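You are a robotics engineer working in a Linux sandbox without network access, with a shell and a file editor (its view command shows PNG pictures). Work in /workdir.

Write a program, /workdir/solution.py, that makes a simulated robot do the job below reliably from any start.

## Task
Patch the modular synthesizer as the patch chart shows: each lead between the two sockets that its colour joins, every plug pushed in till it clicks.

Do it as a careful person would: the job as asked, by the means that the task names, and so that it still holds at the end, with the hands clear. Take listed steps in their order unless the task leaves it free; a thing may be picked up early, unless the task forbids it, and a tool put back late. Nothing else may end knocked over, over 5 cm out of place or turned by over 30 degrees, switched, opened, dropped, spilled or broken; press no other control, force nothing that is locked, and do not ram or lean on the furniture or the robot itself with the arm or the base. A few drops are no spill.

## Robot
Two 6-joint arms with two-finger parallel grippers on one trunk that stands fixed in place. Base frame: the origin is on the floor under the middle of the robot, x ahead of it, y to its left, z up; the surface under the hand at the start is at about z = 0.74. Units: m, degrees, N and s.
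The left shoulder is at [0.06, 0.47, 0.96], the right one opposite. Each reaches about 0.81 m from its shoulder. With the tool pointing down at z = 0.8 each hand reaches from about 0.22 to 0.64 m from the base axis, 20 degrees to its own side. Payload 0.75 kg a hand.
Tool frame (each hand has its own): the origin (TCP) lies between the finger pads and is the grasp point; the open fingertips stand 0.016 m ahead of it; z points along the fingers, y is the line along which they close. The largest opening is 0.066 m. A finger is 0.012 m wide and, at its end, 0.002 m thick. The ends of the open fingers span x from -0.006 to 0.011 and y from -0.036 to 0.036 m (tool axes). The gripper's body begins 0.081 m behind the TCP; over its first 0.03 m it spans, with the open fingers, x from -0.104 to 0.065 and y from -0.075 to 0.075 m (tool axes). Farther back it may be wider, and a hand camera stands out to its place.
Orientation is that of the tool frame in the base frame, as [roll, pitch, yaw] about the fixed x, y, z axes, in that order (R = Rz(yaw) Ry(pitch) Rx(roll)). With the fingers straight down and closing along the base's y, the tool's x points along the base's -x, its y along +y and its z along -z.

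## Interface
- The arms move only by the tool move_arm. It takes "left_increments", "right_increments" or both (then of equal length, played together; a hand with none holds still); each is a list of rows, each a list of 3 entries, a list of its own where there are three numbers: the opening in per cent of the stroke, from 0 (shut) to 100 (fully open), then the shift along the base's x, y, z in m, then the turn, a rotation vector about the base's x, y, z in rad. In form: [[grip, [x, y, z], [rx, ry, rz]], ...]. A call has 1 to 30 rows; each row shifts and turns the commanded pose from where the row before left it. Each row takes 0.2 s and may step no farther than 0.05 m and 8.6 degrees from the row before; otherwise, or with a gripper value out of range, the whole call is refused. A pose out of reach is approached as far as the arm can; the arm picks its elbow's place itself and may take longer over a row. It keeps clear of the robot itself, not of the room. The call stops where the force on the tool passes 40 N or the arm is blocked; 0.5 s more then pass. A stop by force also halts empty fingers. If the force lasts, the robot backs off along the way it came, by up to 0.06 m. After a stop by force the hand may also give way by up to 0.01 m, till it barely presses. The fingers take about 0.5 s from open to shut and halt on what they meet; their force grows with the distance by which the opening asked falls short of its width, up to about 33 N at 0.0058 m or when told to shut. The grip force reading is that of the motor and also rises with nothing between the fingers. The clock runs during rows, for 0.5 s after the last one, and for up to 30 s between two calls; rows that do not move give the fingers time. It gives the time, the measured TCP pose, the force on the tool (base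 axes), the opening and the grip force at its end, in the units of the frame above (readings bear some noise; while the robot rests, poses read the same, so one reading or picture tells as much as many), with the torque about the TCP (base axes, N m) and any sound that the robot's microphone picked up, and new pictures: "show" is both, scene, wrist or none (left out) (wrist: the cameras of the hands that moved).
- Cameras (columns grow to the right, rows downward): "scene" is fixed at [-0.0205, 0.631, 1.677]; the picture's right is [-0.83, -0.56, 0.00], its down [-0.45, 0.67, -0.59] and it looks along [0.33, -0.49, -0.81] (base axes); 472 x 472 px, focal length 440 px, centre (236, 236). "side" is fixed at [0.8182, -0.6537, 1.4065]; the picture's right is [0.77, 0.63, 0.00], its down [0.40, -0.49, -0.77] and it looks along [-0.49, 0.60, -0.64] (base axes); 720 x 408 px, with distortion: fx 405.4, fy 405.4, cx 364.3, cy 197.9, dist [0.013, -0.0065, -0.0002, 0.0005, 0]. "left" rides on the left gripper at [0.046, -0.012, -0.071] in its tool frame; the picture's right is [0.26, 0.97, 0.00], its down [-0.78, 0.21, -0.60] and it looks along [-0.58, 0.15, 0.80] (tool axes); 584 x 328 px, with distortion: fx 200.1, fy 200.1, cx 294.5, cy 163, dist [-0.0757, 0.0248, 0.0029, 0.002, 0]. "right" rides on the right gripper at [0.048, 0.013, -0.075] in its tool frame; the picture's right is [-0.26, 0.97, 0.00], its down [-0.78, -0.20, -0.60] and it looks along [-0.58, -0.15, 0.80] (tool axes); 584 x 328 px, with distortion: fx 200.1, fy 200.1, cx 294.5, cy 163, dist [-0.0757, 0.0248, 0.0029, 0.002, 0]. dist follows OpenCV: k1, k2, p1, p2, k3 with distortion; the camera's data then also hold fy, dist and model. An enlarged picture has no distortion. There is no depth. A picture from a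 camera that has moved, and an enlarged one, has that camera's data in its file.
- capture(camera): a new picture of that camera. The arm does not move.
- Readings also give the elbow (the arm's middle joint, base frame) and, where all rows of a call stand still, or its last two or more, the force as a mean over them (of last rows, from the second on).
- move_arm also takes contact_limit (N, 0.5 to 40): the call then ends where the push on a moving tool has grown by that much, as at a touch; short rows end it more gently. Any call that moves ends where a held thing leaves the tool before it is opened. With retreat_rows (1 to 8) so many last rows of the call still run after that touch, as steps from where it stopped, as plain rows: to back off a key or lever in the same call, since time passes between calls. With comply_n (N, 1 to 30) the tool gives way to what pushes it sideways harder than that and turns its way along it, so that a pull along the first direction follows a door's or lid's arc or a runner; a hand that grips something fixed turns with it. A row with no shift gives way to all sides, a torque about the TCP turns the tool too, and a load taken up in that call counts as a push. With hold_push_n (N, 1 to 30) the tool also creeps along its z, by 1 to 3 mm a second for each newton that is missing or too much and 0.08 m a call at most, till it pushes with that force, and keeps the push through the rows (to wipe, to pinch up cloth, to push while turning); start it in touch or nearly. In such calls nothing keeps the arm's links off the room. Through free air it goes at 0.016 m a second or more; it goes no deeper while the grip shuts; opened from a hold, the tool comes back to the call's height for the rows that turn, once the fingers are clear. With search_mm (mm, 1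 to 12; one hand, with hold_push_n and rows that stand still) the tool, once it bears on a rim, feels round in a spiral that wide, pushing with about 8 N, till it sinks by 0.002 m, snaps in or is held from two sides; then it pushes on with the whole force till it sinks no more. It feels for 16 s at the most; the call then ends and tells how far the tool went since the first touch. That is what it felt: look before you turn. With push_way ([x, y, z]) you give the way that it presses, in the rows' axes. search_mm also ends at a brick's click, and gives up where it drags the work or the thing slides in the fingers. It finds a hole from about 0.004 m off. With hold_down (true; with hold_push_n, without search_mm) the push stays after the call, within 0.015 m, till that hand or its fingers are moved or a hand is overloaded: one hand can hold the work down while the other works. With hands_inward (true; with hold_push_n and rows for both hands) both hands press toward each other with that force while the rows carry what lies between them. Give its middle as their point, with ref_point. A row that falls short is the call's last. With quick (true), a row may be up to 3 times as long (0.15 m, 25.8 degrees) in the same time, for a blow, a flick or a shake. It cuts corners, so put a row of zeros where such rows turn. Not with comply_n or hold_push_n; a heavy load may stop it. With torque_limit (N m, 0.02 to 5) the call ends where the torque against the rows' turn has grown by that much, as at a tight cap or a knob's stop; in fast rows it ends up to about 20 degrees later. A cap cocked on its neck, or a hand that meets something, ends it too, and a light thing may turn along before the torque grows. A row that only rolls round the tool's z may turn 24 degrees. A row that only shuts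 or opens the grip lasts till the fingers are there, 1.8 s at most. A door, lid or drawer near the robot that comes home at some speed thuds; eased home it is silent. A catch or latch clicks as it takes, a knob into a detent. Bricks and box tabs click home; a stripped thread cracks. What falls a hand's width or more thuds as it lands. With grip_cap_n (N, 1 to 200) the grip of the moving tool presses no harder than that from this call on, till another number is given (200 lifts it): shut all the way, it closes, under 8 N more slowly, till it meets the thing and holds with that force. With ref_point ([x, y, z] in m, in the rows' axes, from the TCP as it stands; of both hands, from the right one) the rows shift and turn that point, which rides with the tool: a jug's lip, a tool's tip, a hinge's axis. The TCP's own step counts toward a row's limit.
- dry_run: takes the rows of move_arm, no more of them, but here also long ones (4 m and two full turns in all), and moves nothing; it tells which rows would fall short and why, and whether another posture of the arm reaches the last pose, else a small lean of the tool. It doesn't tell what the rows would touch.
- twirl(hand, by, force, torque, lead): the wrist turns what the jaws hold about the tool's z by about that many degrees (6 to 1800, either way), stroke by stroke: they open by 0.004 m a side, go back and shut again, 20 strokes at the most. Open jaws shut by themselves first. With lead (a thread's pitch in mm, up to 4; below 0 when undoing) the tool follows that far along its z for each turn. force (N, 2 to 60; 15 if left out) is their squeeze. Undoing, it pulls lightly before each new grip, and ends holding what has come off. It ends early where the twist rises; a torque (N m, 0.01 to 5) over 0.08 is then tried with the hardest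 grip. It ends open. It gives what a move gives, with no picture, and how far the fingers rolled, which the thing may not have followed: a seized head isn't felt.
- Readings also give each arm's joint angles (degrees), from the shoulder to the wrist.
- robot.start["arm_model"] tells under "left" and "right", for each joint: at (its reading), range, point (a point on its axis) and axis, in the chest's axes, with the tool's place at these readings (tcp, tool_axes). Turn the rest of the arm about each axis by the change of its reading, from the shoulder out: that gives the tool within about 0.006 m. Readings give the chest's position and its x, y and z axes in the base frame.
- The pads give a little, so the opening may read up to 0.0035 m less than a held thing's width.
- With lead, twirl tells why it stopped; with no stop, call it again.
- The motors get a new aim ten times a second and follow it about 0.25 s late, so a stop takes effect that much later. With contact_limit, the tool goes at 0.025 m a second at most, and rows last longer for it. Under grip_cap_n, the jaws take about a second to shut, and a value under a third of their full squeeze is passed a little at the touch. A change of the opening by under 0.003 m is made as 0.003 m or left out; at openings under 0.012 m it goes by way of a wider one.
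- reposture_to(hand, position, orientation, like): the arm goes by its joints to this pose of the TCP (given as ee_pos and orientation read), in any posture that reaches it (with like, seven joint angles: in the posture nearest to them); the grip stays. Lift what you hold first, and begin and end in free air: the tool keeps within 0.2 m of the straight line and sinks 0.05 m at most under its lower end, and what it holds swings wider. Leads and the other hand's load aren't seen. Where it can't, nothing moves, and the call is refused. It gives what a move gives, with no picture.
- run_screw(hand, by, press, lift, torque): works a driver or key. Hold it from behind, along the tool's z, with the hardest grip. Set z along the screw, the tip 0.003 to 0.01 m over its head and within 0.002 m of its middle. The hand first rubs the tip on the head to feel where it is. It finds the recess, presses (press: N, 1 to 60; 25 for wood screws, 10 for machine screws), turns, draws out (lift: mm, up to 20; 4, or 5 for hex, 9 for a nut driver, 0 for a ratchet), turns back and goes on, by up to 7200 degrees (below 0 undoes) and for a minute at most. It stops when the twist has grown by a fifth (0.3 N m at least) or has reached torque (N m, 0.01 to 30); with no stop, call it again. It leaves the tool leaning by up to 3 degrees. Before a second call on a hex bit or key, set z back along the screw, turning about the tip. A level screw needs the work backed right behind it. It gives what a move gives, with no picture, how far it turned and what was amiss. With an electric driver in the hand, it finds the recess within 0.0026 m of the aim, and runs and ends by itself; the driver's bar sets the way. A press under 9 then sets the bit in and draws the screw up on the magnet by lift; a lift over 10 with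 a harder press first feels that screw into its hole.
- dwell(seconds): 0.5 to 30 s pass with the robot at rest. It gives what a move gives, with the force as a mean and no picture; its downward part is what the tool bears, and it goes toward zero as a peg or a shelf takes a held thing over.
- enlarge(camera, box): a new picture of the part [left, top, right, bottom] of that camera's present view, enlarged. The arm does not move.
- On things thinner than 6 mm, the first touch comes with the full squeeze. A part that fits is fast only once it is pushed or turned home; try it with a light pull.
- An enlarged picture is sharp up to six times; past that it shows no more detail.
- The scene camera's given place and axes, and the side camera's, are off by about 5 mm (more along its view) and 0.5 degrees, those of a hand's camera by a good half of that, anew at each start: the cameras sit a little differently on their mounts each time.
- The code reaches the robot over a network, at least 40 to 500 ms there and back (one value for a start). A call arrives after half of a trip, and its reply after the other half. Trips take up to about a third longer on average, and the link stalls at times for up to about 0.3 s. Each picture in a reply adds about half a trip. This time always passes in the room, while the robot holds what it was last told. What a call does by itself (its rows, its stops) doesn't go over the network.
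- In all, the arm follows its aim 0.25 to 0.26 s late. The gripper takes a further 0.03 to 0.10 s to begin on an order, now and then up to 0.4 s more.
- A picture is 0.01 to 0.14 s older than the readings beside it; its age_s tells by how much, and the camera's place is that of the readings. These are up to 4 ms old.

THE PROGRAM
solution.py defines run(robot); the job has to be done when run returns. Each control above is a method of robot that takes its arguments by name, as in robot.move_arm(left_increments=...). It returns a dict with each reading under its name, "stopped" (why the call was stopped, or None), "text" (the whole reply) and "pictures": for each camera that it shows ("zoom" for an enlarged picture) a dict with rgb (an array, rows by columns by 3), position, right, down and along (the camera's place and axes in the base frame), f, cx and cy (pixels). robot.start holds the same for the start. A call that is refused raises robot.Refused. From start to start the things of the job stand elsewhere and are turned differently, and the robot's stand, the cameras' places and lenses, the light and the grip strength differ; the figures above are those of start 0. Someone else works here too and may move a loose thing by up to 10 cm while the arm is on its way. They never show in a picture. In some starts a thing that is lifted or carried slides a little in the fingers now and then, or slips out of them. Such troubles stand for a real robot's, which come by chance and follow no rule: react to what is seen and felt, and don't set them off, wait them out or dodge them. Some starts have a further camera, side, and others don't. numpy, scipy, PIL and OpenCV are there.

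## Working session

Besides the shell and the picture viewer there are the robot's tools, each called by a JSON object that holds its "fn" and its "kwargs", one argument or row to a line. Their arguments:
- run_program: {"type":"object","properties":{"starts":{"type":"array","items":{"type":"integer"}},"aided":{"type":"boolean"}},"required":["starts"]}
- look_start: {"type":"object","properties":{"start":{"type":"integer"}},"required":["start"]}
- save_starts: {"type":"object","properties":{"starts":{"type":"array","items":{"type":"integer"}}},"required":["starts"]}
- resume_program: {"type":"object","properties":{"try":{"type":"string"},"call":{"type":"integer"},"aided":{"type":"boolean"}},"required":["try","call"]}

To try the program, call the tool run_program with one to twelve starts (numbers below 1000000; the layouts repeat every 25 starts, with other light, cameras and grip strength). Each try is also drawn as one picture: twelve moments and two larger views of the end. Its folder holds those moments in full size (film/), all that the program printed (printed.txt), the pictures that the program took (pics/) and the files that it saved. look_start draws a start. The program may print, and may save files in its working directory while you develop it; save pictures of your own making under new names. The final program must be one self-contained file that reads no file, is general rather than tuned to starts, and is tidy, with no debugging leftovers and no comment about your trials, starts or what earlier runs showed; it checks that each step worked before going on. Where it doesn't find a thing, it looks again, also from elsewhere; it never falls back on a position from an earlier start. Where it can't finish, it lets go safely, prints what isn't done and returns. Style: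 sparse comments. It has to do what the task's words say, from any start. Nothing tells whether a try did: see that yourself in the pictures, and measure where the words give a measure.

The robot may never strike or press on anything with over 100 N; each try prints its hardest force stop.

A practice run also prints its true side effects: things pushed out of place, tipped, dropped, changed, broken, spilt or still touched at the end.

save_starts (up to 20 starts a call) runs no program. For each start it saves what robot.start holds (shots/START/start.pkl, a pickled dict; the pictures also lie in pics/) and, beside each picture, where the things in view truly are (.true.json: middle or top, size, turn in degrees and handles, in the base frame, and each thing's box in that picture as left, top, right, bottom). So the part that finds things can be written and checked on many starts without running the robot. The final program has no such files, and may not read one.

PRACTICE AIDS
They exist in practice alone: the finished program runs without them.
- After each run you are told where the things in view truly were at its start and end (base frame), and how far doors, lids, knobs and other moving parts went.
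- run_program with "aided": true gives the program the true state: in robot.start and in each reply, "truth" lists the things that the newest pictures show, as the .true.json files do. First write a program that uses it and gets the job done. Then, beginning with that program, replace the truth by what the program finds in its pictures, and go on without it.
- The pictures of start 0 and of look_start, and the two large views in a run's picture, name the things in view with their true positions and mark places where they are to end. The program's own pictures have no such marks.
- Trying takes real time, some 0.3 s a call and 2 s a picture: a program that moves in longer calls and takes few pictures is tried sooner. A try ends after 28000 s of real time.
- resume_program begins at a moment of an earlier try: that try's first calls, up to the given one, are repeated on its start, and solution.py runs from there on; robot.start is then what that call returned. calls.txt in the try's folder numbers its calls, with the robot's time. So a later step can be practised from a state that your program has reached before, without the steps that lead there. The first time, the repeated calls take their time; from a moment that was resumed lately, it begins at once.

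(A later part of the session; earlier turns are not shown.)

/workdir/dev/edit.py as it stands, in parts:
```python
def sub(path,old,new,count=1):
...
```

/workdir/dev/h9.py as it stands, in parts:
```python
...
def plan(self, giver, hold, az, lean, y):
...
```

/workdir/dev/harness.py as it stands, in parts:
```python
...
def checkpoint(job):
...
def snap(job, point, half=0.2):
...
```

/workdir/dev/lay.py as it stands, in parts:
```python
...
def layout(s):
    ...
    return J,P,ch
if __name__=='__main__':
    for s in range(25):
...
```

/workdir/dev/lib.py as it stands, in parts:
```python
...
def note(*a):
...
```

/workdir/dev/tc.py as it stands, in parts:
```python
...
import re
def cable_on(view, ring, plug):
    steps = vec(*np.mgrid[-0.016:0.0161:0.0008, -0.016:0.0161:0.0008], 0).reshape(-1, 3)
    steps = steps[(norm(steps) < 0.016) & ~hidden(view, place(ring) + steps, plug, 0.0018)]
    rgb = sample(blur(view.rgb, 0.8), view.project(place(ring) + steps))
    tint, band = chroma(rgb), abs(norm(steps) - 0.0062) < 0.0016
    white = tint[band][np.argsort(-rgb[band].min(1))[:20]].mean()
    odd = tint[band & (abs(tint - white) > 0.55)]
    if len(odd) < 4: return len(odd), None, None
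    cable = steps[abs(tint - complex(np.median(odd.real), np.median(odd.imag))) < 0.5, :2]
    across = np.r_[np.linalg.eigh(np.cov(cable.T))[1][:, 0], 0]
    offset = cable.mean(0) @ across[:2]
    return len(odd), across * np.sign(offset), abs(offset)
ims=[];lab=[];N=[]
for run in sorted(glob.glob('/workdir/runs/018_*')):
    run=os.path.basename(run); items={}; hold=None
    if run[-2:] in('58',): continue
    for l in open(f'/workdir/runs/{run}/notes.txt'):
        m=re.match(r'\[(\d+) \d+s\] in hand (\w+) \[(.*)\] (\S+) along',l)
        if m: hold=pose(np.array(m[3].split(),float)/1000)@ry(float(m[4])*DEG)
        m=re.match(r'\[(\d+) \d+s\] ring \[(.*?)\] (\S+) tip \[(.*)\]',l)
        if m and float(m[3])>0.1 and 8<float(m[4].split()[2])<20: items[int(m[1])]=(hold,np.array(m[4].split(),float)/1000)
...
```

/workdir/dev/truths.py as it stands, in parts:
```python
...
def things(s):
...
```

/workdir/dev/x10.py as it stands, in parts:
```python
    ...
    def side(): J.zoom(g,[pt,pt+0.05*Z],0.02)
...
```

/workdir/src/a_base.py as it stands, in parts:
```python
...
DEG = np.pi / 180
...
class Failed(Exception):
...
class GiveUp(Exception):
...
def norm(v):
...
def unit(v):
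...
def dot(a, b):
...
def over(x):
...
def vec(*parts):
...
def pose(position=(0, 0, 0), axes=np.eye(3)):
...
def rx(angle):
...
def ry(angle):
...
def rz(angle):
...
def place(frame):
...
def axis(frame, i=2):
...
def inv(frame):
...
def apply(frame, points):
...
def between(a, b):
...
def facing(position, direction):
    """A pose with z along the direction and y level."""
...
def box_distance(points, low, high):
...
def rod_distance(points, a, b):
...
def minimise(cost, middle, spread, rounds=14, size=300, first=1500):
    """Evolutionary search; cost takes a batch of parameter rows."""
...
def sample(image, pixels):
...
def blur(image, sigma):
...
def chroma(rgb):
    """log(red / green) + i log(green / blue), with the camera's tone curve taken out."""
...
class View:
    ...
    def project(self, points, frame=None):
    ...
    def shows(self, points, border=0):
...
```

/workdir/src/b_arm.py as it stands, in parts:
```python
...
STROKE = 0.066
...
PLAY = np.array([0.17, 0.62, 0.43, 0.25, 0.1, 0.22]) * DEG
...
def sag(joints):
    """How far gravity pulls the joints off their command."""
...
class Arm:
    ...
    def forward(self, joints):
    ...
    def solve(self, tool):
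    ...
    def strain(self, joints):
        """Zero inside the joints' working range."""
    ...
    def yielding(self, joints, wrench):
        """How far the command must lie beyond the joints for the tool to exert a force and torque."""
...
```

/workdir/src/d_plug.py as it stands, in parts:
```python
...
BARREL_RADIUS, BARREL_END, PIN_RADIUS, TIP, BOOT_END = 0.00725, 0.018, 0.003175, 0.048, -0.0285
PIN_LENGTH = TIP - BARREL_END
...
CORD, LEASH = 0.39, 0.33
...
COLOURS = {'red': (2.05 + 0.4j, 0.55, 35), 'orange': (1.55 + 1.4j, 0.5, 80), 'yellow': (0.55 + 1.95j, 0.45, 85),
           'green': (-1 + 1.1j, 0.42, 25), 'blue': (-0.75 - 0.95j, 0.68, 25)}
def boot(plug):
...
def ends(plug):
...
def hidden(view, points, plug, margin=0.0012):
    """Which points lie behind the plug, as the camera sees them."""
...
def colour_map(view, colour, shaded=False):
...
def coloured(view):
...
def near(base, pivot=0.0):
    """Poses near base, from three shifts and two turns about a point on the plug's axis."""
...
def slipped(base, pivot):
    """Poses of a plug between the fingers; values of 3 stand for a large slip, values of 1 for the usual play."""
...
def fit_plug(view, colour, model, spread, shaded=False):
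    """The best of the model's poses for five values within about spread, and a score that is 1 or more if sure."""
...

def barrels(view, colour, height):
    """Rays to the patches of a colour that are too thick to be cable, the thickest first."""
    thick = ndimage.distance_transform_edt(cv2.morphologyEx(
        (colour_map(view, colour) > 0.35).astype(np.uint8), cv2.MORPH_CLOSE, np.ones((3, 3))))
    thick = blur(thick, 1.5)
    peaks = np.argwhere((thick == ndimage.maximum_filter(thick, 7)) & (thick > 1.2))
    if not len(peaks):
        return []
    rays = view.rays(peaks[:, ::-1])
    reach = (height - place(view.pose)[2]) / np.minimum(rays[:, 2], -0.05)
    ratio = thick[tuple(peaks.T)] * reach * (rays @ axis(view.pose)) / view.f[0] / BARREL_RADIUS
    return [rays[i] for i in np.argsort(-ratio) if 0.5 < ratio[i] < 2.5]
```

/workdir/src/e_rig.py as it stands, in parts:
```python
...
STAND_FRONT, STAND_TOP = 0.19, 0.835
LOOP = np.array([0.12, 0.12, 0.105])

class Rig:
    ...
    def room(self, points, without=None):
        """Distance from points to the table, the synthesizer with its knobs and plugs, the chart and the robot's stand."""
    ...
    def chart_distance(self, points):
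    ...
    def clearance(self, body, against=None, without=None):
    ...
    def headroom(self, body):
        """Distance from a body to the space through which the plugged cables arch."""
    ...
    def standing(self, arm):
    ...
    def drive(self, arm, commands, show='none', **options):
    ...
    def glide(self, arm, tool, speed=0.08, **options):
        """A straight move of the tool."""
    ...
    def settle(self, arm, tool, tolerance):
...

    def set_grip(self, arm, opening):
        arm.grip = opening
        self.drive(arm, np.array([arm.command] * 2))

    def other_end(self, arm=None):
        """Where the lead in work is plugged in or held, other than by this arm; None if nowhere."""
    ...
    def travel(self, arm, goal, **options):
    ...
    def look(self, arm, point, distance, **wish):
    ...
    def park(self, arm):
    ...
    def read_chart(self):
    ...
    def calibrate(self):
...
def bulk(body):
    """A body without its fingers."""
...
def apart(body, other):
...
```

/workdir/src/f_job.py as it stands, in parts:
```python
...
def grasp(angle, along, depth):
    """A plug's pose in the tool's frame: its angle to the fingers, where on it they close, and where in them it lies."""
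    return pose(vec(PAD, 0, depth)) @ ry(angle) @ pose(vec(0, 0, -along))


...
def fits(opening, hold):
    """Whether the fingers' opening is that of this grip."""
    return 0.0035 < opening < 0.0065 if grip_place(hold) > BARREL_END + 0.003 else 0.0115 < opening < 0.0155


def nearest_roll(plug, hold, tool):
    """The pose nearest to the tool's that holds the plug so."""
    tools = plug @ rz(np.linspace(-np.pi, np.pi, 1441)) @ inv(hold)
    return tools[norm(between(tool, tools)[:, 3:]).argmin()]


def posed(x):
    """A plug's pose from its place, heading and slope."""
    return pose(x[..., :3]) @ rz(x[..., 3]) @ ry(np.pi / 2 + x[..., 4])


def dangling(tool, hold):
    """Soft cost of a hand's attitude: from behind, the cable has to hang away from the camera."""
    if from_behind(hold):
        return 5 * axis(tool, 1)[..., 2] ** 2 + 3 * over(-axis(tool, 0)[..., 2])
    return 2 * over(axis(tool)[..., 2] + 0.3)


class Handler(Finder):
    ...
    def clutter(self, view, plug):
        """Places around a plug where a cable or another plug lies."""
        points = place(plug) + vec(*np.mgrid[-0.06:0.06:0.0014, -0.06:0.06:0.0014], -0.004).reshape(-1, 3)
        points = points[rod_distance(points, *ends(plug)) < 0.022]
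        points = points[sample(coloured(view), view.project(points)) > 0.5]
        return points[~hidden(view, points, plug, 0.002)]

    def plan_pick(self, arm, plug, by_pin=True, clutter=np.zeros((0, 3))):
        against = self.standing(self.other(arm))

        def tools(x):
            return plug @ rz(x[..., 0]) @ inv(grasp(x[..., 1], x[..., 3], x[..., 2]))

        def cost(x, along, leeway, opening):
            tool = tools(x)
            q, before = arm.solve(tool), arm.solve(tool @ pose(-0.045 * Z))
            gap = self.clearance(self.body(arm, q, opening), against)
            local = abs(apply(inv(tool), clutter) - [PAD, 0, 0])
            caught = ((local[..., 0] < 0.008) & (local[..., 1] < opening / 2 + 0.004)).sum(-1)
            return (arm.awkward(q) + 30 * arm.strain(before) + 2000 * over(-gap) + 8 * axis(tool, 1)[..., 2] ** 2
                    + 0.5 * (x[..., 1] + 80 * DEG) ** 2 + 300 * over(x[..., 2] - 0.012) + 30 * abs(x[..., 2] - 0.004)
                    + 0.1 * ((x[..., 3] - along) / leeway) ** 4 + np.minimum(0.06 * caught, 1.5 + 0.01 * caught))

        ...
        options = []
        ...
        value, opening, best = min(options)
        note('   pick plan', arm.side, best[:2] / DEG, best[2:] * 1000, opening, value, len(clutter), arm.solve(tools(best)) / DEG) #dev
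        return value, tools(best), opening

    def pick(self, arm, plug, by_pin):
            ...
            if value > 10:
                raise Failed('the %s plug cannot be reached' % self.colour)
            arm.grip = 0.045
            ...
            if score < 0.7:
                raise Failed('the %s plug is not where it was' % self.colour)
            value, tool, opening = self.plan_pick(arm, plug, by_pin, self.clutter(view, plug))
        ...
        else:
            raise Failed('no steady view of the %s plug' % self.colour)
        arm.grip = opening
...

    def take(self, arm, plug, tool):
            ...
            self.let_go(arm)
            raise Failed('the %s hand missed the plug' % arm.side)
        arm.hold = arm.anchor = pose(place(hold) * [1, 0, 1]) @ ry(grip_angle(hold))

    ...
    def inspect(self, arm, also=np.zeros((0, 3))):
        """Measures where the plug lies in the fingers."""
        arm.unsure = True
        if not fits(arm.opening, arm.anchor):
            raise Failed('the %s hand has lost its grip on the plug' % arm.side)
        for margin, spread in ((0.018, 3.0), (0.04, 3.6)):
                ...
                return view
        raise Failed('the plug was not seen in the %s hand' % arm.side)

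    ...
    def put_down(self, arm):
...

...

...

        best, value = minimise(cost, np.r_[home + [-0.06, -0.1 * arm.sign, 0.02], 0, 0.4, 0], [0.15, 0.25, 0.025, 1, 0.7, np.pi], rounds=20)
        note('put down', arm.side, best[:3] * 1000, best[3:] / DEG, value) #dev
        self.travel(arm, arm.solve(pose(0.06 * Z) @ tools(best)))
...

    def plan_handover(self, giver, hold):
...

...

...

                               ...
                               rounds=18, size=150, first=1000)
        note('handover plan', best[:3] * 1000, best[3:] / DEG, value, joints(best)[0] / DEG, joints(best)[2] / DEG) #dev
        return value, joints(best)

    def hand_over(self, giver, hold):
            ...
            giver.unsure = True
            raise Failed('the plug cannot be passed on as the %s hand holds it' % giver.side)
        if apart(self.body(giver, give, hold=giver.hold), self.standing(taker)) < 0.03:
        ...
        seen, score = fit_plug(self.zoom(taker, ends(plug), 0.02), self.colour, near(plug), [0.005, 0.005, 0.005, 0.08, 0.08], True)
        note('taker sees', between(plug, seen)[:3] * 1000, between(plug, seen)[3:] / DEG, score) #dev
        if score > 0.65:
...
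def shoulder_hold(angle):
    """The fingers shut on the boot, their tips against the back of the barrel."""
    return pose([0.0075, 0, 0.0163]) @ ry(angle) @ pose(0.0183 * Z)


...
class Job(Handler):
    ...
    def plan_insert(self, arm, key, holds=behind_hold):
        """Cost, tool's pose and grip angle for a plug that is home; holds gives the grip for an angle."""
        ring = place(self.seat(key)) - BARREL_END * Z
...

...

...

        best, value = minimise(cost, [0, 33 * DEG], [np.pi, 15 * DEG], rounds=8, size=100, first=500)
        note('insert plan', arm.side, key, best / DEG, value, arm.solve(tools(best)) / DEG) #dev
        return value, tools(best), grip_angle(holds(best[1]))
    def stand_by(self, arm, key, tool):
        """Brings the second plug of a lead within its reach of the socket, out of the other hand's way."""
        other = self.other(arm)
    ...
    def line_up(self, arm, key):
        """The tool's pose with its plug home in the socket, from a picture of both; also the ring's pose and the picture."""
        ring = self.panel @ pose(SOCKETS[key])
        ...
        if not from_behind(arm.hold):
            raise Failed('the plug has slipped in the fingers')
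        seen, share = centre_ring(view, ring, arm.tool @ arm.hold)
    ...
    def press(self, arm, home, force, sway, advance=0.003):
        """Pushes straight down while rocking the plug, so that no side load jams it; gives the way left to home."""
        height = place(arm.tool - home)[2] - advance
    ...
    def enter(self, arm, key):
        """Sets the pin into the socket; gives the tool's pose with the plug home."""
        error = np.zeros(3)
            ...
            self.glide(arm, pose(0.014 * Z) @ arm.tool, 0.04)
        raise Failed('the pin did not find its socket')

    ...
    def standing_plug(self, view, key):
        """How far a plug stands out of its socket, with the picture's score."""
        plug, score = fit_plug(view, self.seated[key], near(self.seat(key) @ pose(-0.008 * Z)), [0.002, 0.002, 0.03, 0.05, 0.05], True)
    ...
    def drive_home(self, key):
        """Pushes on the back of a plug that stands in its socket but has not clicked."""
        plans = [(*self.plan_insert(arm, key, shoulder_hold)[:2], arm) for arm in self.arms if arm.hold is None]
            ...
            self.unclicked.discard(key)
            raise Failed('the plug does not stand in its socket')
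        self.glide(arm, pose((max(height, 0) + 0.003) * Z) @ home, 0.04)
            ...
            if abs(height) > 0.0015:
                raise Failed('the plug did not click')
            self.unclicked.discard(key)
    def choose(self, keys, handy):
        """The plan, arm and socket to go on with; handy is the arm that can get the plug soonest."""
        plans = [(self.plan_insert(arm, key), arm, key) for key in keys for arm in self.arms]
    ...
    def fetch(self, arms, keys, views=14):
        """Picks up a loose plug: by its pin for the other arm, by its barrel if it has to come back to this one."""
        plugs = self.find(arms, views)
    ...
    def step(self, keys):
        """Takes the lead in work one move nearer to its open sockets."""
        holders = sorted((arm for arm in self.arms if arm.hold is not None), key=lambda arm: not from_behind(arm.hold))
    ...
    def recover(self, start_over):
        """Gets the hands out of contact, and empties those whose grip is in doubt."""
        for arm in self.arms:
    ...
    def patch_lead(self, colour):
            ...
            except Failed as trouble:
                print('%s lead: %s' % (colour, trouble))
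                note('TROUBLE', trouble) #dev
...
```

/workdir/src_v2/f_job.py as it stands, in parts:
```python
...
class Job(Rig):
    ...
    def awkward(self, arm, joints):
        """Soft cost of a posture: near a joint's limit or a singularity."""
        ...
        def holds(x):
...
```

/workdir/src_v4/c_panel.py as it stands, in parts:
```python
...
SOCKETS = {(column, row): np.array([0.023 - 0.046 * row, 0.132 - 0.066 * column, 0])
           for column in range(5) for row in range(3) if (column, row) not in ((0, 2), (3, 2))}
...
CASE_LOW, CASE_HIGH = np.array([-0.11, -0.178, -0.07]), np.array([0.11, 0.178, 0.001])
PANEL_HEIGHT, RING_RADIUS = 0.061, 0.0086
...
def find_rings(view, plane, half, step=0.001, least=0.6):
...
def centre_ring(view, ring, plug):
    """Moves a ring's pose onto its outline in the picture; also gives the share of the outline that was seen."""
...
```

```bash
cd /workdir; mv src/f_job.py src_v4/f_job_old.py
cat > src/f_find.py <<'EOF'


# ---------------------------------------------------------------- finding loose plugs

class Finder(Rig):
    def __init__(self, robot):
        super().__init__(robot)
        self.hints = {colour: [] for colour in COLOURS}

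    def case_distance(self, points):
        return box_distance((points - place(self.panel)) @ self.panel[:3, :3] * [1, 1, 0] - 0.03 * Z, CASE_LOW, CASE_HIGH)

    def support(self, view, ray):
        """Where a ray meets a barrel that lies on the synthesizer or on the table; None if it meets neither."""
        eye = place(view.pose)
        top, low = (eye + ray * (height + BARREL_RADIUS - eye[2]) / ray[2] for height in (place(self.panel)[2], self.table))
        point = top if self.case_distance(top) < 0 else low
        clear = self.chart_distance(np.linspace(eye, point, 80)).min() > 0.002
        return point if clear and 0.12 < point[0] < 0.85 and abs(point[1]) < 0.8 else None

    def locate(self, view, colour, guess):
        """A loose plug near a guessed place, with its score: lying flat if that fits, else in any pose."""
        ray = unit(guess - place(view.pose))
        point, flat = self.support(view, ray), (None, -1)
        if point is not None:
            flat = fit_plug(view, colour, near(facing(point, X)), [0.002, 0.015, 0.015, 6.3, 0.2])
        if flat[1] > 0.8:
            return flat
        sight = facing(guess - 0.01 * ray, ray)
        plug, score = fit_plug(view, colour, lambda x: pose(apply(sight, x[..., None, :3])[..., 0, :]) @ rz(x[..., 3])
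                               @ ry(np.pi / 2 + x[..., 4]), [0.015, 0.015, 0.05, 6.3, 1.6])
        return (plug, score - 0.1) if score - 0.1 > flat[1] and self.room(ends(plug)).min() > -0.006 else flat

    def spot(self, arm, view):
        """The loose plugs of the lead in work that a picture shows, and places that deserve another look."""
        known = [self.seat(key) for key in self.seated if self.seated[key] == self.colour]
        known += [each.tool @ each.hold for each in self.arms if each.hold is not None]
        found, doubts = [], []
        for ray in barrels(view, self.colour, self.table + BARREL_RADIUS)[:6]:
            point = self.support(view, ray)
            if point is None or len(found + known) > 1 or any(hidden(view, point, plug, 0.004) for plug in known + found):
                continue
            plug, score = self.locate(view, self.colour, point)
            note('   spot', self.colour, place(plug) * 1000, axis(plug), score) #dev
            if 0.45 < score < 0.85:
                plug, score = self.locate(self.zoom(arm, place(plug), 0.055), self.colour, place(plug))
                note('   spot zoomed', place(plug) * 1000, axis(plug), score) #dev
            if any(hidden(view, place(plug), each) for each in known + found):
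                continue
            if score > 0.7 and view.shows(place(plug) + np.outer([-0.025, 0.025], axis(plug))).all():
                found.append(plug)
            elif score > 0.45 or not view.shows(point, 25):
                doubts.append(point)
        return found, doubts

    def remember(self, view):
        """Notes where the leads that come later seem to lie."""
        for colour in [each for each in COLOURS if not self.hints[each] and each not in (self.colour, *self.seated.values())]:
            for ray in barrels(view, colour, self.table + BARREL_RADIUS)[:3]:
                point = self.support(view, ray)
                if point is not None and self.case_distance(point) > 0 and self.locate(view, colour, point)[1] > 0.7:
                    self.hints[colour] = [point]
                    break

    def covered(self, arm, view, points):
        """Which places the hand's camera sees well: near enough, clear of the fingers and with nothing in the way."""
        sight = points - place(view.pose)
        local = sight @ arm.tool[:3, :3]
        free = self.room(points - np.array([0.02, 0.04, 0.07, 0.12])[:, None, None, None] * unit(sight)).min(0) > 0
        return (free & (norm(sight) < 0.45) & (local[..., 0] > -0.4 * local[..., 2])
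                & view.shows(points, 0.03 * view.f[0] / norm(sight)[..., None]))

    def find(self, arms, views):
        """Loose plugs of the lead in work and the picture of them; looks at the likeliest place not yet seen."""
        points = vec(*np.mgrid[0.22:0.8:0.02, -0.72:0.73:0.02], self.table + BARREL_RADIUS)
        points[self.case_distance(points) < 0, 2] += PANEL_HEIGHT
        aside = points[..., 1] - place(self.panel)[1]
        hints, tether = self.hints[self.colour], self.other_end()
        if hints or tether is not None:
            odds = sum(np.exp(-norm((points - hint)[..., :2]) / 0.07) for hint in hints) + np.full(aside.shape, 0.002)
        else:
            odds = np.exp(-((points[..., 0] - 0.55) / 0.15) ** 2 - ((abs(aside) - 0.32) / 0.2) ** 2) + 0.01
        odds *= (self.chart_distance(points) > 0.005) * (1 if tether is None else norm(points - tether) < CORD + 0.08)
        odds *= np.max([arm.sign * aside > -0.15 for arm in arms], 0)
        doubts, visited = [], []
        for turn in range(views):
            point = doubts.pop(0) if doubts else points.reshape(-1, 3)[blur(odds, 2.5).argmax()]
            visited.append(point)
            arm = max(arms, key=lambda arm: arm.sign * (point - place(self.panel))[1])
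            if len(arms) > 1:
                self.park(self.other(arm))
            arm.grip = STROKE
            odds *= np.where(norm((points - point)[..., :2]) < 0.05, 0.3, 1)
            try:
                view = self.look(arm, point, 0.27 if hints else 0.34, tilt=(8, 20, 0)[turn % 3] * DEG, aim=-15 * DEG)
            except Unreachable:
                continue
            odds *= np.where(self.covered(arm, view, points), 0.02, 1)
            self.remember(view)
            found, doubts = self.spot(arm, view)
            doubts = [each for each in doubts if norm(visited - each).min() > 0.06]
            note('find', self.colour, point, [place(each) * 1000 for each in found], len(doubts)) #dev
            if found:
                others = [hint for hint in hints if len(found) < 2 and norm(hint - place(found[0])) > 0.1]
                self.hints[self.colour] = others[-1:] + [place(plug) for plug in found]
                return found, view
        raise Failed('no loose %s plug was found' % self.colour)
EOF
cat > src/g_hand.py <<'EOF'


# ---------------------------------------------------------------- handling plugs

PAD = 0.0037
# Places along a plug where the fingers close on it.
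PIN_GRIP, BARREL_GRIP, REAR_GRIP = 0.034, -0.004, -0.009
# Ever wider searches for a held plug: their spread, their handicap, and the score that ends the searching.
SLIPS = [(np.full(5, 1.5), 0, np.inf), (np.full(5, 3.0), 0.1, 1.45), ([2.5, 2, 2.5, 2, 4.3], 0.15, np.inf)]
SURE_IN_HAND = 0.9


def grasp(angle, along, depth):
    """A plug's pose in the tool's frame: its angle to the fingers, where on it they close, and where in them it lies."""
    return pose(vec(PAD, 0, depth)) @ ry(angle) @ pose(vec(0, 0, -along))


def grip_place(hold):
    return dot([PAD, 0, 0.008] - place(hold), axis(hold))


def grip_angle(hold):
    return np.arctan2(hold[0, 2], hold[2, 2])


def squared(hold):
    """A hold as the shut fingers make it: midway between them and parallel to them."""
    return pose(place(hold) * [1, 0, 1]) @ ry(grip_angle(hold))


def by_pin(hold):
    return grip_place(hold) > BARREL_END


def from_behind(hold):
    return 8 * DEG < grip_angle(hold) < 52 * DEG and grip_place(hold) < 0.008 and norm(np.cross(
        [PAD, 0, 0.006] - place(hold), axis(hold))) < 0.007


def fits(opening, hold):
    """Whether the fingers' opening is that of this grip."""
    return 0.0035 < opening < 0.0065 if by_pin(hold) else 0.0115 < opening < 0.0155


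def nearest_roll(plug, hold, tool):
    """The pose nearest to the tool's that holds the plug so."""
    tools = plug @ rz(np.linspace(-np.pi, np.pi, 1441)) @ inv(hold)
    return tools[norm(between(tool, tools)[:, 3:]).argmin()]


def posed(x):
    """A plug's pose from its place, heading and slope."""
    return pose(x[..., :3]) @ rz(x[..., 3]) @ ry(np.pi / 2 + x[..., 4])


def dangling(tool, hold):
    """Soft cost of a hand's attitude: from behind, the cable has to hang away from the camera."""
    if from_behind(hold):
        return 5 * axis(tool, 1)[..., 2] ** 2 + 3 * over(-axis(tool, 0)[..., 2])
    return 2 * over(axis(tool)[..., 2] + 0.3)


class Handler(Finder):
    def ready_place(self, arm):
        """Where this arm passes a plug on: high enough for the cable to hang clear of the sockets."""
        return apply(self.panel, [[-0.1, 0.1 * arm.sign, 0.21]])[0]

    def clutter(self, view, plug):
        """Places around a plug where a cable or another plug lies."""
        points = place(plug) + vec(*np.mgrid[-0.06:0.06:0.0014, -0.06:0.06:0.0014], -0.004).reshape(-1, 3)
        points = points[rod_distance(points, *ends(plug)) < 0.022]
        points = points[sample(coloured(view), view.project(points)) > 0.5]
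        return points[~hidden(view, points, plug, 0.002)]

    def plan_pick(self, arm, plug, pin_first=True, clutter=np.zeros((0, 3))):
        against = self.standing(self.other(arm))

        def tools(x):
            return plug @ rz(x[..., 0]) @ inv(grasp(x[..., 1], x[..., 3], x[..., 2]))

        def cost(x, along, opening):
            tool = tools(x)
            q, before = arm.solve(tool), arm.solve(tool @ pose(-0.045 * Z))
            gap = self.clearance(self.body(arm, q, opening), against)
            local = abs(apply(inv(tool), clutter) - [PAD, 0, 0])
            caught = ((local[..., 0] < 0.008) & (local[..., 1] < opening / 2 + 0.004)).sum(-1)
            return (arm.awkward(q) + 30 * arm.strain(before) + 2000 * over(-gap) + 8 * axis(tool, 1)[..., 2] ** 2
                    + 0.5 * (x[..., 1] + 80 * DEG) ** 2 + 300 * over(x[..., 2] - 0.012) + 30 * abs(x[..., 2] - 0.004)
                    + 0.1 * ((x[..., 3] - along) / 0.004) ** 4 + np.minimum(0.06 * caught, 1.5 + 0.01 * caught))

        pin, barrel = [(PIN_GRIP, 0.022), (PIN_GRIP, 0.014)], [(REAR_GRIP, 0.027), (REAR_GRIP, 0.022)]
        options = []
        for (along, opening), penalty in zip(pin + barrel if pin_first else barrel + pin, (0, 0.3, 1.5, 1.8)):
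            if not options or min(options)[0] > penalty + 0.3:
                best, value = minimise(lambda x: cost(x, along, opening), [0, -75 * DEG, 0.009, along],
                                       [np.pi, 50 * DEG, 0.005, 0.004], size=200, first=1000)
                options.append((value + penalty, opening, best))
        value, opening, best = min(options)
        note('   pick plan', arm.side, best[:2] / DEG, best[2:] * 1000, opening, value, len(clutter), arm.solve(tools(best)) / DEG) #dev
        return value, tools(best), opening

    def pick(self, arm, plug, pin_first):
        value, tool, opening = self.plan_pick(arm, plug, pin_first)
        for _ in range(3):
            if value > 10:
                raise Failed('the %s plug cannot be reached' % self.colour)
            arm.grip = 0.045
            self.travel(arm, arm.solve(tool @ pose(-0.045 * Z)))
            view = self.zoom(arm, ends(plug), 0.025)
            plug, score = self.locate(view, self.colour, place(plug))
            if score < 0.7:
                raise Failed('the %s plug is not where it was' % self.colour)
            value, tool, opening = self.plan_pick(arm, plug, pin_first, self.clutter(view, plug))
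            note('close', place(plug) * 1000, self.table * 1000, axis(plug), score, 'plan', value, opening * 1000) #dev
            miss = between(arm.tool, tool @ pose(-0.045 * Z))
            if value < 10 and norm(miss[:3]) < 0.035 and norm(miss[3:]) < 25 * DEG:
                break
        else:
            raise Failed('no steady view of the %s plug' % self.colour)
        arm.grip = opening
        self.glide(arm, tool @ pose(-0.016 * Z))
        self.settle(arm, tool @ pose(-0.014 * Z), 0.0035)
        self.glide(arm, tool @ pose(0.001 * Z), 0.04)
        self.take(arm, plug)
        self.hints[self.colour] = [hint for hint in self.hints[self.colour] if norm(hint - place(plug)) > 0.02] or [place(plug)]
        self.glide(arm, pose(0.05 * Z) @ arm.tool)
        self.inspect(arm)

    def take(self, arm, plug):
        hold = inv(arm.tool) @ plug
        self.set_grip(arm, 0)
        note('gripped', arm.side, arm.opening * 1000, place(hold) * 1000) #dev
        if not fits(arm.opening, hold):
            self.let_go(arm)
            raise Failed('the %s hand missed the plug' % arm.side)
        arm.hold = squared(hold)

    def let_go(self, arm):
        arm.hold = None
        self.set_grip(arm, 0.026)
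        self.glide(arm, arm.tool @ pose(-0.05 * Z))

    def inspect(self, arm, also=np.zeros((0, 3))):
        """Measures where the plug lies in the fingers."""
        arm.unsure = True
        if not fits(arm.opening, arm.hold):
            raise Failed('the %s hand has lost its grip on the plug' % arm.side)
        model = slipped(arm.tool @ squared(arm.hold), grip_place(arm.hold))
        points = np.vstack([ends(arm.tool @ arm.hold), apply(arm.tool, [[-0.02, 0, 0.01], [0.02, 0, 0.01]]), also])
        for margin in (0.018, 0.04):
            view, best = self.zoom(arm, points, margin), -np.inf
            for spread, handicap, enough in SLIPS:
                plug, score = fit_plug(view, self.colour, model, spread, True)
                if score - handicap > best:
                    best, hold = score - handicap, inv(arm.tool) @ plug
                if best > enough:
                    break
            note('in hand', arm.side, place(hold) * 1000, float(grip_angle(hold) / DEG), 'along', grip_place(hold) * 1000, 'score', best, arm.opening * 1000) #dev
            if best > SURE_IN_HAND and fits(arm.opening, hold):
                arm.hold, arm.unsure = hold, False
                return view
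        raise Failed('the plug was not seen in the %s hand' % arm.side)

    def plan_carry(self, arm, home, slope=0.0, more=lambda plugs, body: 0):
        """Joint angles that bring the held plug's boot near a place; more adds to the cost of a pose."""
        against = self.standing(self.other(arm))

        def joints(x):
            return arm.solve(posed(x) @ rz(x[..., 5]) @ inv(arm.hold))

        def cost(x):
            q = joints(x)
            body = self.body(arm, q, hold=arm.hold)
            return (arm.awkward(q) + 200 * over(0.04 - self.clearance(body, against)) + 40 * over(0.02 - self.headroom(body))
                    + dangling(arm.forward(q), arm.hold) + 0.2 * x[..., 3] ** 2 + (x[..., 4] - slope) ** 2
                    + 60 * norm((boot(posed(x)) - home) * [1, 1, 2]) ** 2 + more(posed(x), body))

        best, value = minimise(cost, np.r_[home, 0, slope, 0], [0.08, 0.1, 0.06, 1.5, 0.6, np.pi], size=150, first=800)
        note('carry', arm.side, home * 1000, (boot(posed(best)) - home) * 1000, best[3:] / DEG, value, joints(best) / DEG) #dev
        return joints(best)

    def lift(self, arm, height, slope=0.0):
        """Draws the held plug straight up, so that its cable slides out from under and off other things."""
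        home = np.r_[boot(arm.tool @ arm.hold)[:2], self.table + height]
        if not self.guarded(self.travel, arm, self.plan_carry(arm, home, slope)):
            arm.unsure = True
            raise Failed('the %s lead is caught' % self.colour)

    def clear_place(self, arm, view):
        """Bare table beside the synthesizer, within a lead's reach of where its plugs are passed on."""
        points = vec(*np.mgrid[0.33:0.6:0.003, -0.7:0.7:0.003], self.table + 0.004)
        others = np.max([colour_map(view, colour) for colour in COLOURS if colour != self.colour], 0)
        litter = blur(sample(others, view.project(points)) + 0.02 * ~view.shows(points), 9)
        way = (points - self.ready_place(arm))[..., :2]
        cost = (30 * litter + 100 * (norm(way) - 0.3) ** 2 + 30 * (points[..., 0] - 0.43) ** 2 + 10 * (arm.sign * way[..., 1] < 0)
                + 40 * over(0.12 - np.minimum(self.case_distance(points), self.chart_distance(points))))
        note('clear place', points.reshape(-1, 3)[cost.argmin()] * 1000, cost.min(), litter.ravel()[cost.argmin()] * 30) #dev
        return points.reshape(-1, 3)[cost.argmin()]

    def hoist(self, arm, view):
        """Lifts the whole lead off the table and lowers its loose plug onto a clear place."""
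        length = CORD + TIP - BOOT_END
        self.lift(arm, length + 0.05, -45 * DEG)
        snap(self, place(arm.tool) - 0.25 * Z, 0.4) #dev
        self.hints[self.colour] = [self.clear_place(arm, view)]
        self.inspect(arm)
        self.travel(arm, self.plan_carry(arm, self.hints[self.colour][0] + (length - 0.01) * Z, -45 * DEG))

    def put_down(self, arm):
        """Lays the plug on the table, where a hand can get at its pin."""
        home = np.array([0.44, place(self.panel)[1] + 0.32 * arm.sign, self.table + BARREL_RADIUS])
        tether, against = self.other_end(arm), self.standing(self.other(arm))
        if tether is None and self.hints[self.colour]:
            tether = self.hints[self.colour][-1]

        def tools(x):
            return posed(x) @ rz(x[..., 5]) @ inv(arm.hold)

        def cost(x):
            q, plug = arm.solve(tools(x)), ends(posed(x))
            gap = self.clearance(self.body(arm, q, 0.026, arm.hold), against)
            out = arm.awkward(q) + 2000 * over(0.002 - gap) + 100 * (x[..., 2] - self.table) + 10 * norm(x[..., :3] - home) ** 2
            out += 60 * (over([0.025, 0.08] - self.case_distance(plug)) + over([0.28, 0.33] - plug[..., 0])).max(-1)
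            out += 0.15 * x[..., 3] ** 2 + 2 * axis(tools(x), 1)[..., 2] ** 2
            return out if tether is None else out + 100 * over(norm(plug[..., 0, :] - tether) - LEASH)

        best, value = minimise(cost, np.r_[home + [0, -0.25 * arm.sign, 0.02], 0, 0.4, 0], [0.15, 0.42, 0.025, 2, 0.7, np.pi],
                               rounds=20, first=3000)
        note('put down', arm.side, best[:3] * 1000, best[3:] / DEG, value) #dev
        self.travel(arm, arm.solve(pose(0.1 * Z) @ tools(best)))
        self.glide(arm, tools(best), 0.06)
        self.hints[self.colour].append(best[:3])
        self.let_go(arm)

    def plan_handover(self, giver, hold):
        taker, tether, home = self.other(giver), self.other_end(giver), self.ready_place(giver)

        def joints(x):
            tools = (giver, posed(x) @ rz(x[..., 5]) @ inv(giver.hold)), (taker, posed(x) @ rz(x[..., 6]) @ inv(hold))
            return [arm.solve(tool @ pose(-back * Z)) for arm, tool in tools for back in (0, 0.045)]

        def cost(x):
            give, after, take, before = joints(x)
            a, b = self.body(giver, give, 0.022), self.body(taker, take, 0.032)
            eye = place(taker.forward(before) @ taker.mount)
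            sight = np.linspace(eye, x[..., :3], 6, axis=-2)[..., :5, :], np.full(5, 0.008)
            out = giver.awkward(give) + taker.awkward(take) + 30 * taker.strain(before) + 10 * giver.strain(after)
            out += 200 * (over(0.03 - self.clearance(a)) + over(0.03 - self.clearance(b)) + over(0.012 - apart(a, b)))
            out += 40 * (over(0.028 - np.minimum(apart(bulk(a), b), apart(a, bulk(b)))) + over(-apart(sight, a)))
            out += 40 * over(0.02 - np.minimum(self.headroom(a), self.headroom(b)))
            out += dangling(giver.forward(give), giver.hold) + dangling(taker.forward(take), hold)
            out += 0.3 * x[..., 3] ** 2 + 2 * (x[..., 4] - 0.35) ** 2 + 30 * norm((x[..., :3] - home) * [1, 1, 2]) ** 2
            # So that the turn toward the socket leaves the cable on the giver's side.
            out += from_behind(hold) * over(-taker.sign * take[..., 5])
            return out if tether is None else out + 40 * over(norm(boot(posed(x)) - tether) - LEASH)

        best, value = minimise(cost, np.r_[home, 0, 0.35, 0, np.pi],
                               [0.06, 0.08, 0.04, 1, 0.4, np.pi, 0.5 if from_behind(hold) else np.pi], rounds=18, size=150, first=1000)
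        note('handover plan', (best[:3] - home) * 1000, best[3:] / DEG, value, joints(best)[0] / DEG, joints(best)[2] / DEG) #dev
        return value, joints(best)

    def hand_over(self, giver, hold):
        taker = self.other(giver)
        value, (give, _, take, before) = self.plan_handover(giver, hold)
        if value > 2.5:
            giver.unsure = True
            raise Failed('the plug cannot be passed on as the %s hand holds it' % giver.side)
        if apart(self.body(giver, give, hold=giver.hold), self.standing(taker)) < 0.03:
            self.park(taker)
        planned = giver.hold
        self.travel(giver, give)
        self.inspect(giver)
        if norm(ends(giver.hold) - ends(planned)).max() > 0.012:
            return
        taker.grip = 0.04
        self.travel(taker, before)
        plug = giver.tool @ giver.hold
        seen, score = fit_plug(self.zoom(taker, ends(plug), 0.02), self.colour, near(plug), [0.005, 0.005, 0.005, 0.08, 0.08], True)
        note('taker sees', between(plug, seen)[:3] * 1000, between(plug, seen)[3:] / DEG, score) #dev
        if score > SURE_IN_HAND:
            plug = seen
        else:
            self.inspect(giver)
            plug = giver.tool @ giver.hold
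        tool = nearest_roll(plug, hold, taker.forward(take))
        taker.grip = 0.03
        self.glide(taker, tool @ pose(-0.025 * Z))
        self.glide(taker, tool, 0.05)
        self.settle(taker, tool, 0.0025)
        snap(self, place(plug) - 0.1 * Z, 0.35) #dev
        self.take(taker, plug)
        self.let_go(giver)
        self.inspect(taker)
EOF
cat > src/h_job.py <<'EOF'


# ---------------------------------------------------------------- the job

# Rising pushes on a plug, with the fingers on its barrel and behind it.
BARREL_FORCES, SHOULDER_FORCES = (7, 12, 17, 20, 23, 25), (6, 14, 20, 25, 29, 32)
MOST_TROUBLES, MOST_TIME = 6, 3600


def shoulder_hold(angle):
    """The fingers shut on the boot, their tips against the back of the barrel."""
    return pose([0.0075, 0, 0.0163]) @ ry(angle) @ pose(0.0183 * Z)


def behind_hold(angle):
    return grasp(angle, BARREL_GRIP, 0.004)


def backed(tool, height):
    """A pose on the way between a socket and the free space over the cables."""
    return pose(0.45 * height * Z) @ tool @ pose(-0.6 * height * Z)


def depth(key):
    """Sockets that are far from the robot and from the panel's sides come first, so that no hand reaches over plugs."""
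    return SOCKETS[key][0] - 0.8 * abs(SOCKETS[key][1])


class Job(Handler):
    def __init__(self, robot):
        super().__init__(robot)
        self.patch, self.unclicked, self.mate_sought = {}, set(), False

    def plan_insert(self, arm, key, holds=behind_hold):
        """Cost, tool's pose and grip angle for a plug that is home; holds gives the grip for an angle."""
        ring = place(self.seat(key)) - BARREL_END * Z
        others = np.array([place(self.seat(each)) + z * Z for each in self.seated if each != key for z in (0, 0.02, 0.04)] + [Z]) - ring

        def tools(x):
            return self.seat(key) @ rz(x[..., 0]) @ inv(holds(x[..., 1]))

        def cost(x):
            tool = tools(x)
            q, before = arm.solve(tool), arm.solve(backed(tool, 0.19))
            gap = self.clearance(self.body(arm, q, 0.024), without=key)
            sight = unit(place(tool @ arm.mount) + 0.044 * Z - ring)[..., None, :]
            blocked = over(0.018 - np.where(dot(others, sight) > 0, norm(np.cross(others, sight)), 1)).max(-1)
            return (arm.awkward(q) + arm.awkward(before) + 300 * over(0.004 - gap) + 40 * blocked
                    + 8 * (x[..., 1] - 25 * DEG) ** 2 + 30 * over(abs(x[..., 1] - 30 * DEG) - 13 * DEG))

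        best, value = minimise(cost, [0, 33 * DEG], [np.pi, 15 * DEG], rounds=8, size=100, first=500)
        note('insert plan', arm.side, key, best / DEG, value, arm.solve(tools(best)) / DEG) #dev
        return value, tools(best), grip_angle(holds(best[1]))

    def stand_by(self, arm, key, tool):
        """Brings the second plug of a lead within its reach of the socket, out of the other hand's way."""
        other, socket = self.other(arm), boot(self.seat(key))
        bodies = [self.body(other, other.solve(backed(tool, height)), 0.03, other.hold) for height in (0, 0.1, 0.19)]
        tethers = np.array([socket, socket + 0.14 * Z, self.other_end(arm)])
        self.travel(arm, self.plan_carry(arm, socket + [-0.04, 0.2 * arm.sign, 0.15], more=lambda plugs, body: (
            sum(100 * over(0.05 - apart(body, each)) for each in bodies)
            + 60 * over(norm(boot(plugs)[..., None, :] - tethers) - LEASH + 0.02).max(-1))))

    def line_up(self, arm, key):
        """The tool's pose with its plug home in the socket, from a picture of both; also the ring's pose and the picture."""
        ring = self.panel @ pose(SOCKETS[key])
        view = self.inspect(arm, [place(ring)])
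        if not from_behind(arm.hold):
            raise Failed('the plug has slipped in the fingers')
        seen, share = centre_ring(view, ring, arm.tool @ arm.hold)
        note('ring', place(inv(ring) @ seen) * 1000, share, 'tip', apply(inv(seen), ends(arm.tool @ arm.hold))[1] * 1000) #dev
        ring = seen if share > 0.3 else ring
        return nearest_roll(ring @ pose(BARREL_END * Z) @ ry(np.pi), arm.hold, arm.tool), ring, view

    def press(self, arm, home, force, sway, advance=0.003):
        """Pushes straight down while rocking the plug, so that no side load jams it; gives the way left to home."""
        height = place(arm.tool - home)[2] - advance
        joints = arm.solve(pose(height * Z) @ home)
        friction = 0.8 * PLAY * np.sign(arm.solve(pose((height - 0.004) * Z) @ home) - joints) * [0, 1, 1, 0, 0, 0]
        turn, radius = np.arange(12) * np.pi / 4, sway * np.array([0.4, 0.8, 1, 1, 1, 1, 0.8, 0.6, 0.5, 0.4, 0.2, 0])
        commands = joints - arm.offset - sag(joints) + friction + arm.yielding(
            joints, vec(radius * np.cos(turn), radius * np.sin(turn), -force, 0, 0, 0))
        commands += np.outer(over(1 - np.arange(1, 13) / 3), arm.command - commands[-1])
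        self.drive(arm, commands)
        note('press', force, (place(arm.tool) - place(home)) * 1000, arm.wrench[:3], self.clicks) #dev
        return place(arm.tool - home)[2]

    def lower(self, arm, home, aside, height):
        """Sets the tip of the pin to a height over its ring."""
        self.glide(arm, pose(aside + (PIN_LENGTH + 0.006) * Z) @ home, 0.04)
        self.settle(arm, pose(aside + (PIN_LENGTH + 0.005) * Z) @ home, 0.0018)
        self.glide(arm, pose(aside + (PIN_LENGTH + height) * Z) @ home, 0.02)

    def sweep(self, arm, home, across, offset, stroke):
        """Shoves a cable off the ring with the pin, lest the barrel pinch it."""
        note('sweep', across, offset * 1000, stroke * 1000) #dev
        self.lower(arm, home, (offset - 0.0075) * across, 0.0003)
        self.glide(arm, pose(stroke * across + (PIN_LENGTH + 0.0003) * Z) @ home, 0.02)
        self.glide(arm, pose(0.014 * Z) @ arm.tool, 0.04)
        self.glide(arm, pose((PIN_LENGTH + 0.014) * Z) @ home, 0.04)

    def enter(self, arm, key):
        """Sets the pin into the socket; gives the tool's pose with the plug home."""
        error, strokes = np.zeros(3), [0.035, 0.025, 0.017]
        for _ in range(8):
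            home, ring, view = self.line_up(arm, key)
            above = pose((PIN_LENGTH + 0.014) * Z - error) @ home
            if norm(ends(arm.tool @ arm.hold) - ends(above @ arm.hold)).max() > 0.007:
                self.glide(arm, above, 0.04)
                home, ring, view = self.line_up(arm, key)
            home = pose(-error) @ home
            cable = cable_on(view, ring, arm.tool @ arm.hold)
            if cable and strokes:
                self.sweep(arm, home, *cable, strokes.pop())
                continue
            self.lower(arm, home, 0, -0.003)
            left = place(arm.tool - home)[2]
            note('down', (place(arm.tool) - place(home)) * 1000, arm.wrench[:3]) #dev
            for _ in range(3):
                before, left = left, self.press(arm, home, 2.5, 2, 0.004)
                if left < PIN_LENGTH - 0.006 or before - left < 0.001:
                    break
            if left < PIN_LENGTH - 0.006:
                return home
            # The tip rests on the ring, which tells its distance from the camera better than a picture does.
            self.relax(arm)
            _, ring, view = self.line_up(arm, key)
            sight = ends(arm.tool @ arm.hold)[1] + PIN_RADIUS * Z - place(view.pose)
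            error = sight * ((place(ring) + PIN_RADIUS * Z - place(view.pose))[2] / sight[2] - 1)
            note('stalled', error * 1000) #dev
            error *= norm(error) < 0.004
            self.glide(arm, pose(0.014 * Z) @ arm.tool, 0.04)
        raise Failed('the pin did not find its socket')

    def withdraw(self, arm):
        """Draws the open hand out from among the cables; it leans over to shed one that hangs on it."""
        start = arm.tool
        for lean in (0, 45 * DEG, -45 * DEG):
            if lean:
                self.glide(arm, backed(start, 0.03) @ rx(lean))
            if self.guarded(self.glide, arm, backed(start, 0.14) @ rx(lean)):
                return
        raise GiveUp('a cable is caught on the %s hand' % arm.side)

    def push_home(self, arm, key, home, forces):
        clicks = self.clicks
        try:
            for force in forces:
                if self.press(arm, home, force, 4) < -0.005 or self.clicks > clicks:
                    break
            low = place(arm.tool)[2] #dev
            self.relax(arm)
            note('rebound', (place(arm.tool)[2] - low) * 1000, force) #dev
        finally:
            if self.clicks > clicks:
                self.unclicked.discard(key)
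            self.let_go(arm)
            self.withdraw(arm)
        snap(self, place(self.panel) + [-0.05, 0, 0.05], 0.3) #dev

    def insert(self, arm, key):
        tool = self.plan_insert(arm, key, lambda _: arm.hold)[1]
        if self.other(arm).hold is None:
            self.park(self.other(arm))
        else:
            self.stand_by(self.other(arm), key, tool)
        above = arm.solve(backed(tool, 0.145))
        if self.panel_moved(arm, self.view(arm, self.travel(arm, above, show='wrist'))):
            return
        if abs(above - arm.joints).max() > 0.1:
            self.travel(arm, above)
        self.inspect(arm)
        if from_behind(arm.hold):
            self.glide(arm, pose((PIN_LENGTH + 0.014) * Z) @ nearest_roll(self.seat(key), arm.hold, tool))
            checkpoint(self) #dev
            home = self.enter(arm, key)
            self.seated[key] = self.colour
            self.unclicked.add(key)
            self.push_home(arm, key, home, BARREL_FORCES)

    def standing_plug(self, arm, key):
        """How far a plug stands out of its socket, with the picture's score."""
        view, seat = self.zoom(arm, ends(self.seat(key)), 0.025), self.seat(key)
        plug, score = fit_plug(view, self.seated[key], near(seat @ pose(-0.008 * Z)), [0.002, 0.002, 0.03, 0.05, 0.05], True)
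        note('stands', key, place(inv(seat) @ plug) * 1000, score) #dev
        return place(plug - seat)[2], score

    def unseat(self, key):
        self.hints[self.seated.pop(key)] = [place(self.seat(key))]
        self.unclicked.discard(key)

    def drive_home(self, key):
        """Pushes on the back of a plug that stands in its socket but has not clicked."""
        plans = [(*self.plan_insert(arm, key, shoulder_hold)[:2], arm) for arm in self.arms if arm.hold is None]
        _, home, arm = min(plans, key=lambda plan: plan[0])
        if self.other(arm).hold is None:
            self.park(self.other(arm))
        arm.grip = 0.03
        self.travel(arm, arm.solve(backed(home, 0.145)))
        self.glide(arm, backed(home, 0.055))
        height, score = self.standing_plug(arm, key)
        if score < 0.7 or height > PIN_LENGTH - 0.002:
            self.unseat(key)
            raise Failed('the plug does not stand in its socket')
        self.glide(arm, pose((max(height, 0) + 0.003) * Z) @ home, 0.04)
        self.settle(arm, pose((max(height, 0) + 0.003) * Z) @ home, 0.0015)
        self.set_grip(arm, 0)
        note('on boot', arm.opening * 1000) #dev
        self.push_home(arm, key, home, SHOULDER_FORCES)
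        if key in self.unclicked:
            if abs(height) > 0.0015:
                raise Failed('the plug did not click')
            self.unclicked.discard(key)

    def choose(self, keys, handy):
        """The plan, arm and socket to go on with; handy is the arm that can get the plug soonest."""
        plans = [(self.plan_insert(arm, key), arm, key) for key in keys for arm in self.arms]
        return min(plans, key=lambda plan: plan[0][0] + (plan[1] is not handy) - 10 * depth(plan[2]))

    def fetch(self, arms, keys, views):
        """Picks up a loose plug: by its pin for the other arm, by its barrel if it has to come back to this one."""
        plugs, view = self.find(arms, views)
        choices = [(self.plan_pick(arm, plug, clutter=self.clutter(view, plug))[0] + norm(place(plug) - arm.shoulder), arm, plug)
                   for arm in arms for plug in plugs]
        _, arm, plug = min(choices, key=lambda choice: choice[0])
        if self.other(arm).hold is None:
            self.park(self.other(arm))
        self.pick(arm, plug, self.choose(keys, self.other(arm))[1] is not arm)
        if self.other_end(arm) is None:
            self.mate_sought = False
            self.hoist(arm, view)
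        else:
            self.lift(arm, 0.22)
            self.inspect(arm)

    def step(self, keys):
        """Takes the lead in work one move nearer to its open sockets."""
        holders = sorted((arm for arm in self.arms if arm.hold is not None), key=lambda arm: not from_behind(arm.hold))
        if not holders:
            return self.fetch(self.arms, keys, 14)
        holder, other = holders[0], self.other(holders[0])
        if from_behind(holder.hold):
            values = {key: self.plan_insert(holder, key, lambda _: holder.hold)[0] for key in keys}
            key = min(keys, key=lambda key: values[key] - 10 * depth(key))
            if values[key] < 4:
                # The second plug is picked up before the first goes in and drags it out of reach.
                if len(keys) > 1 and other.hold is None and not self.mate_sought:
                    self.mate_sought = True
                    return self.fetch([other], [each for each in keys if each != key], 6)
                return self.insert(holder, key)
        (_, _, angle), arm, _ = self.choose(keys, other if by_pin(holder.hold) else holder)
        if other.hold is not None:
            self.put_down(other)
        elif arm is other and by_pin(holder.hold):
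            self.hand_over(holder, behind_hold(angle))
        elif arm is holder and not by_pin(holder.hold):
            self.hand_over(holder, grasp(-80 * DEG, PIN_GRIP + 0.001, 0.008))
        else:
            self.put_down(holder)

    def recover(self, start_over):
        """Gets the hands out of contact, and empties those whose grip is in doubt."""
        for arm in self.arms:
            if arm.hold is not None and arm.opening < 0.0015:
                arm.hold = None
                self.hints[self.colour].append(place(arm.tool))
            if arm.hold is None and arm.grip < 0.01:
                self.set_grip(arm, 0.026)
            if self.clearance(self.standing(arm)) < 0.02:
                self.glide(arm, pose(0.05 * Z) @ arm.tool)
            if self.headroom(self.standing(arm)) < 0:
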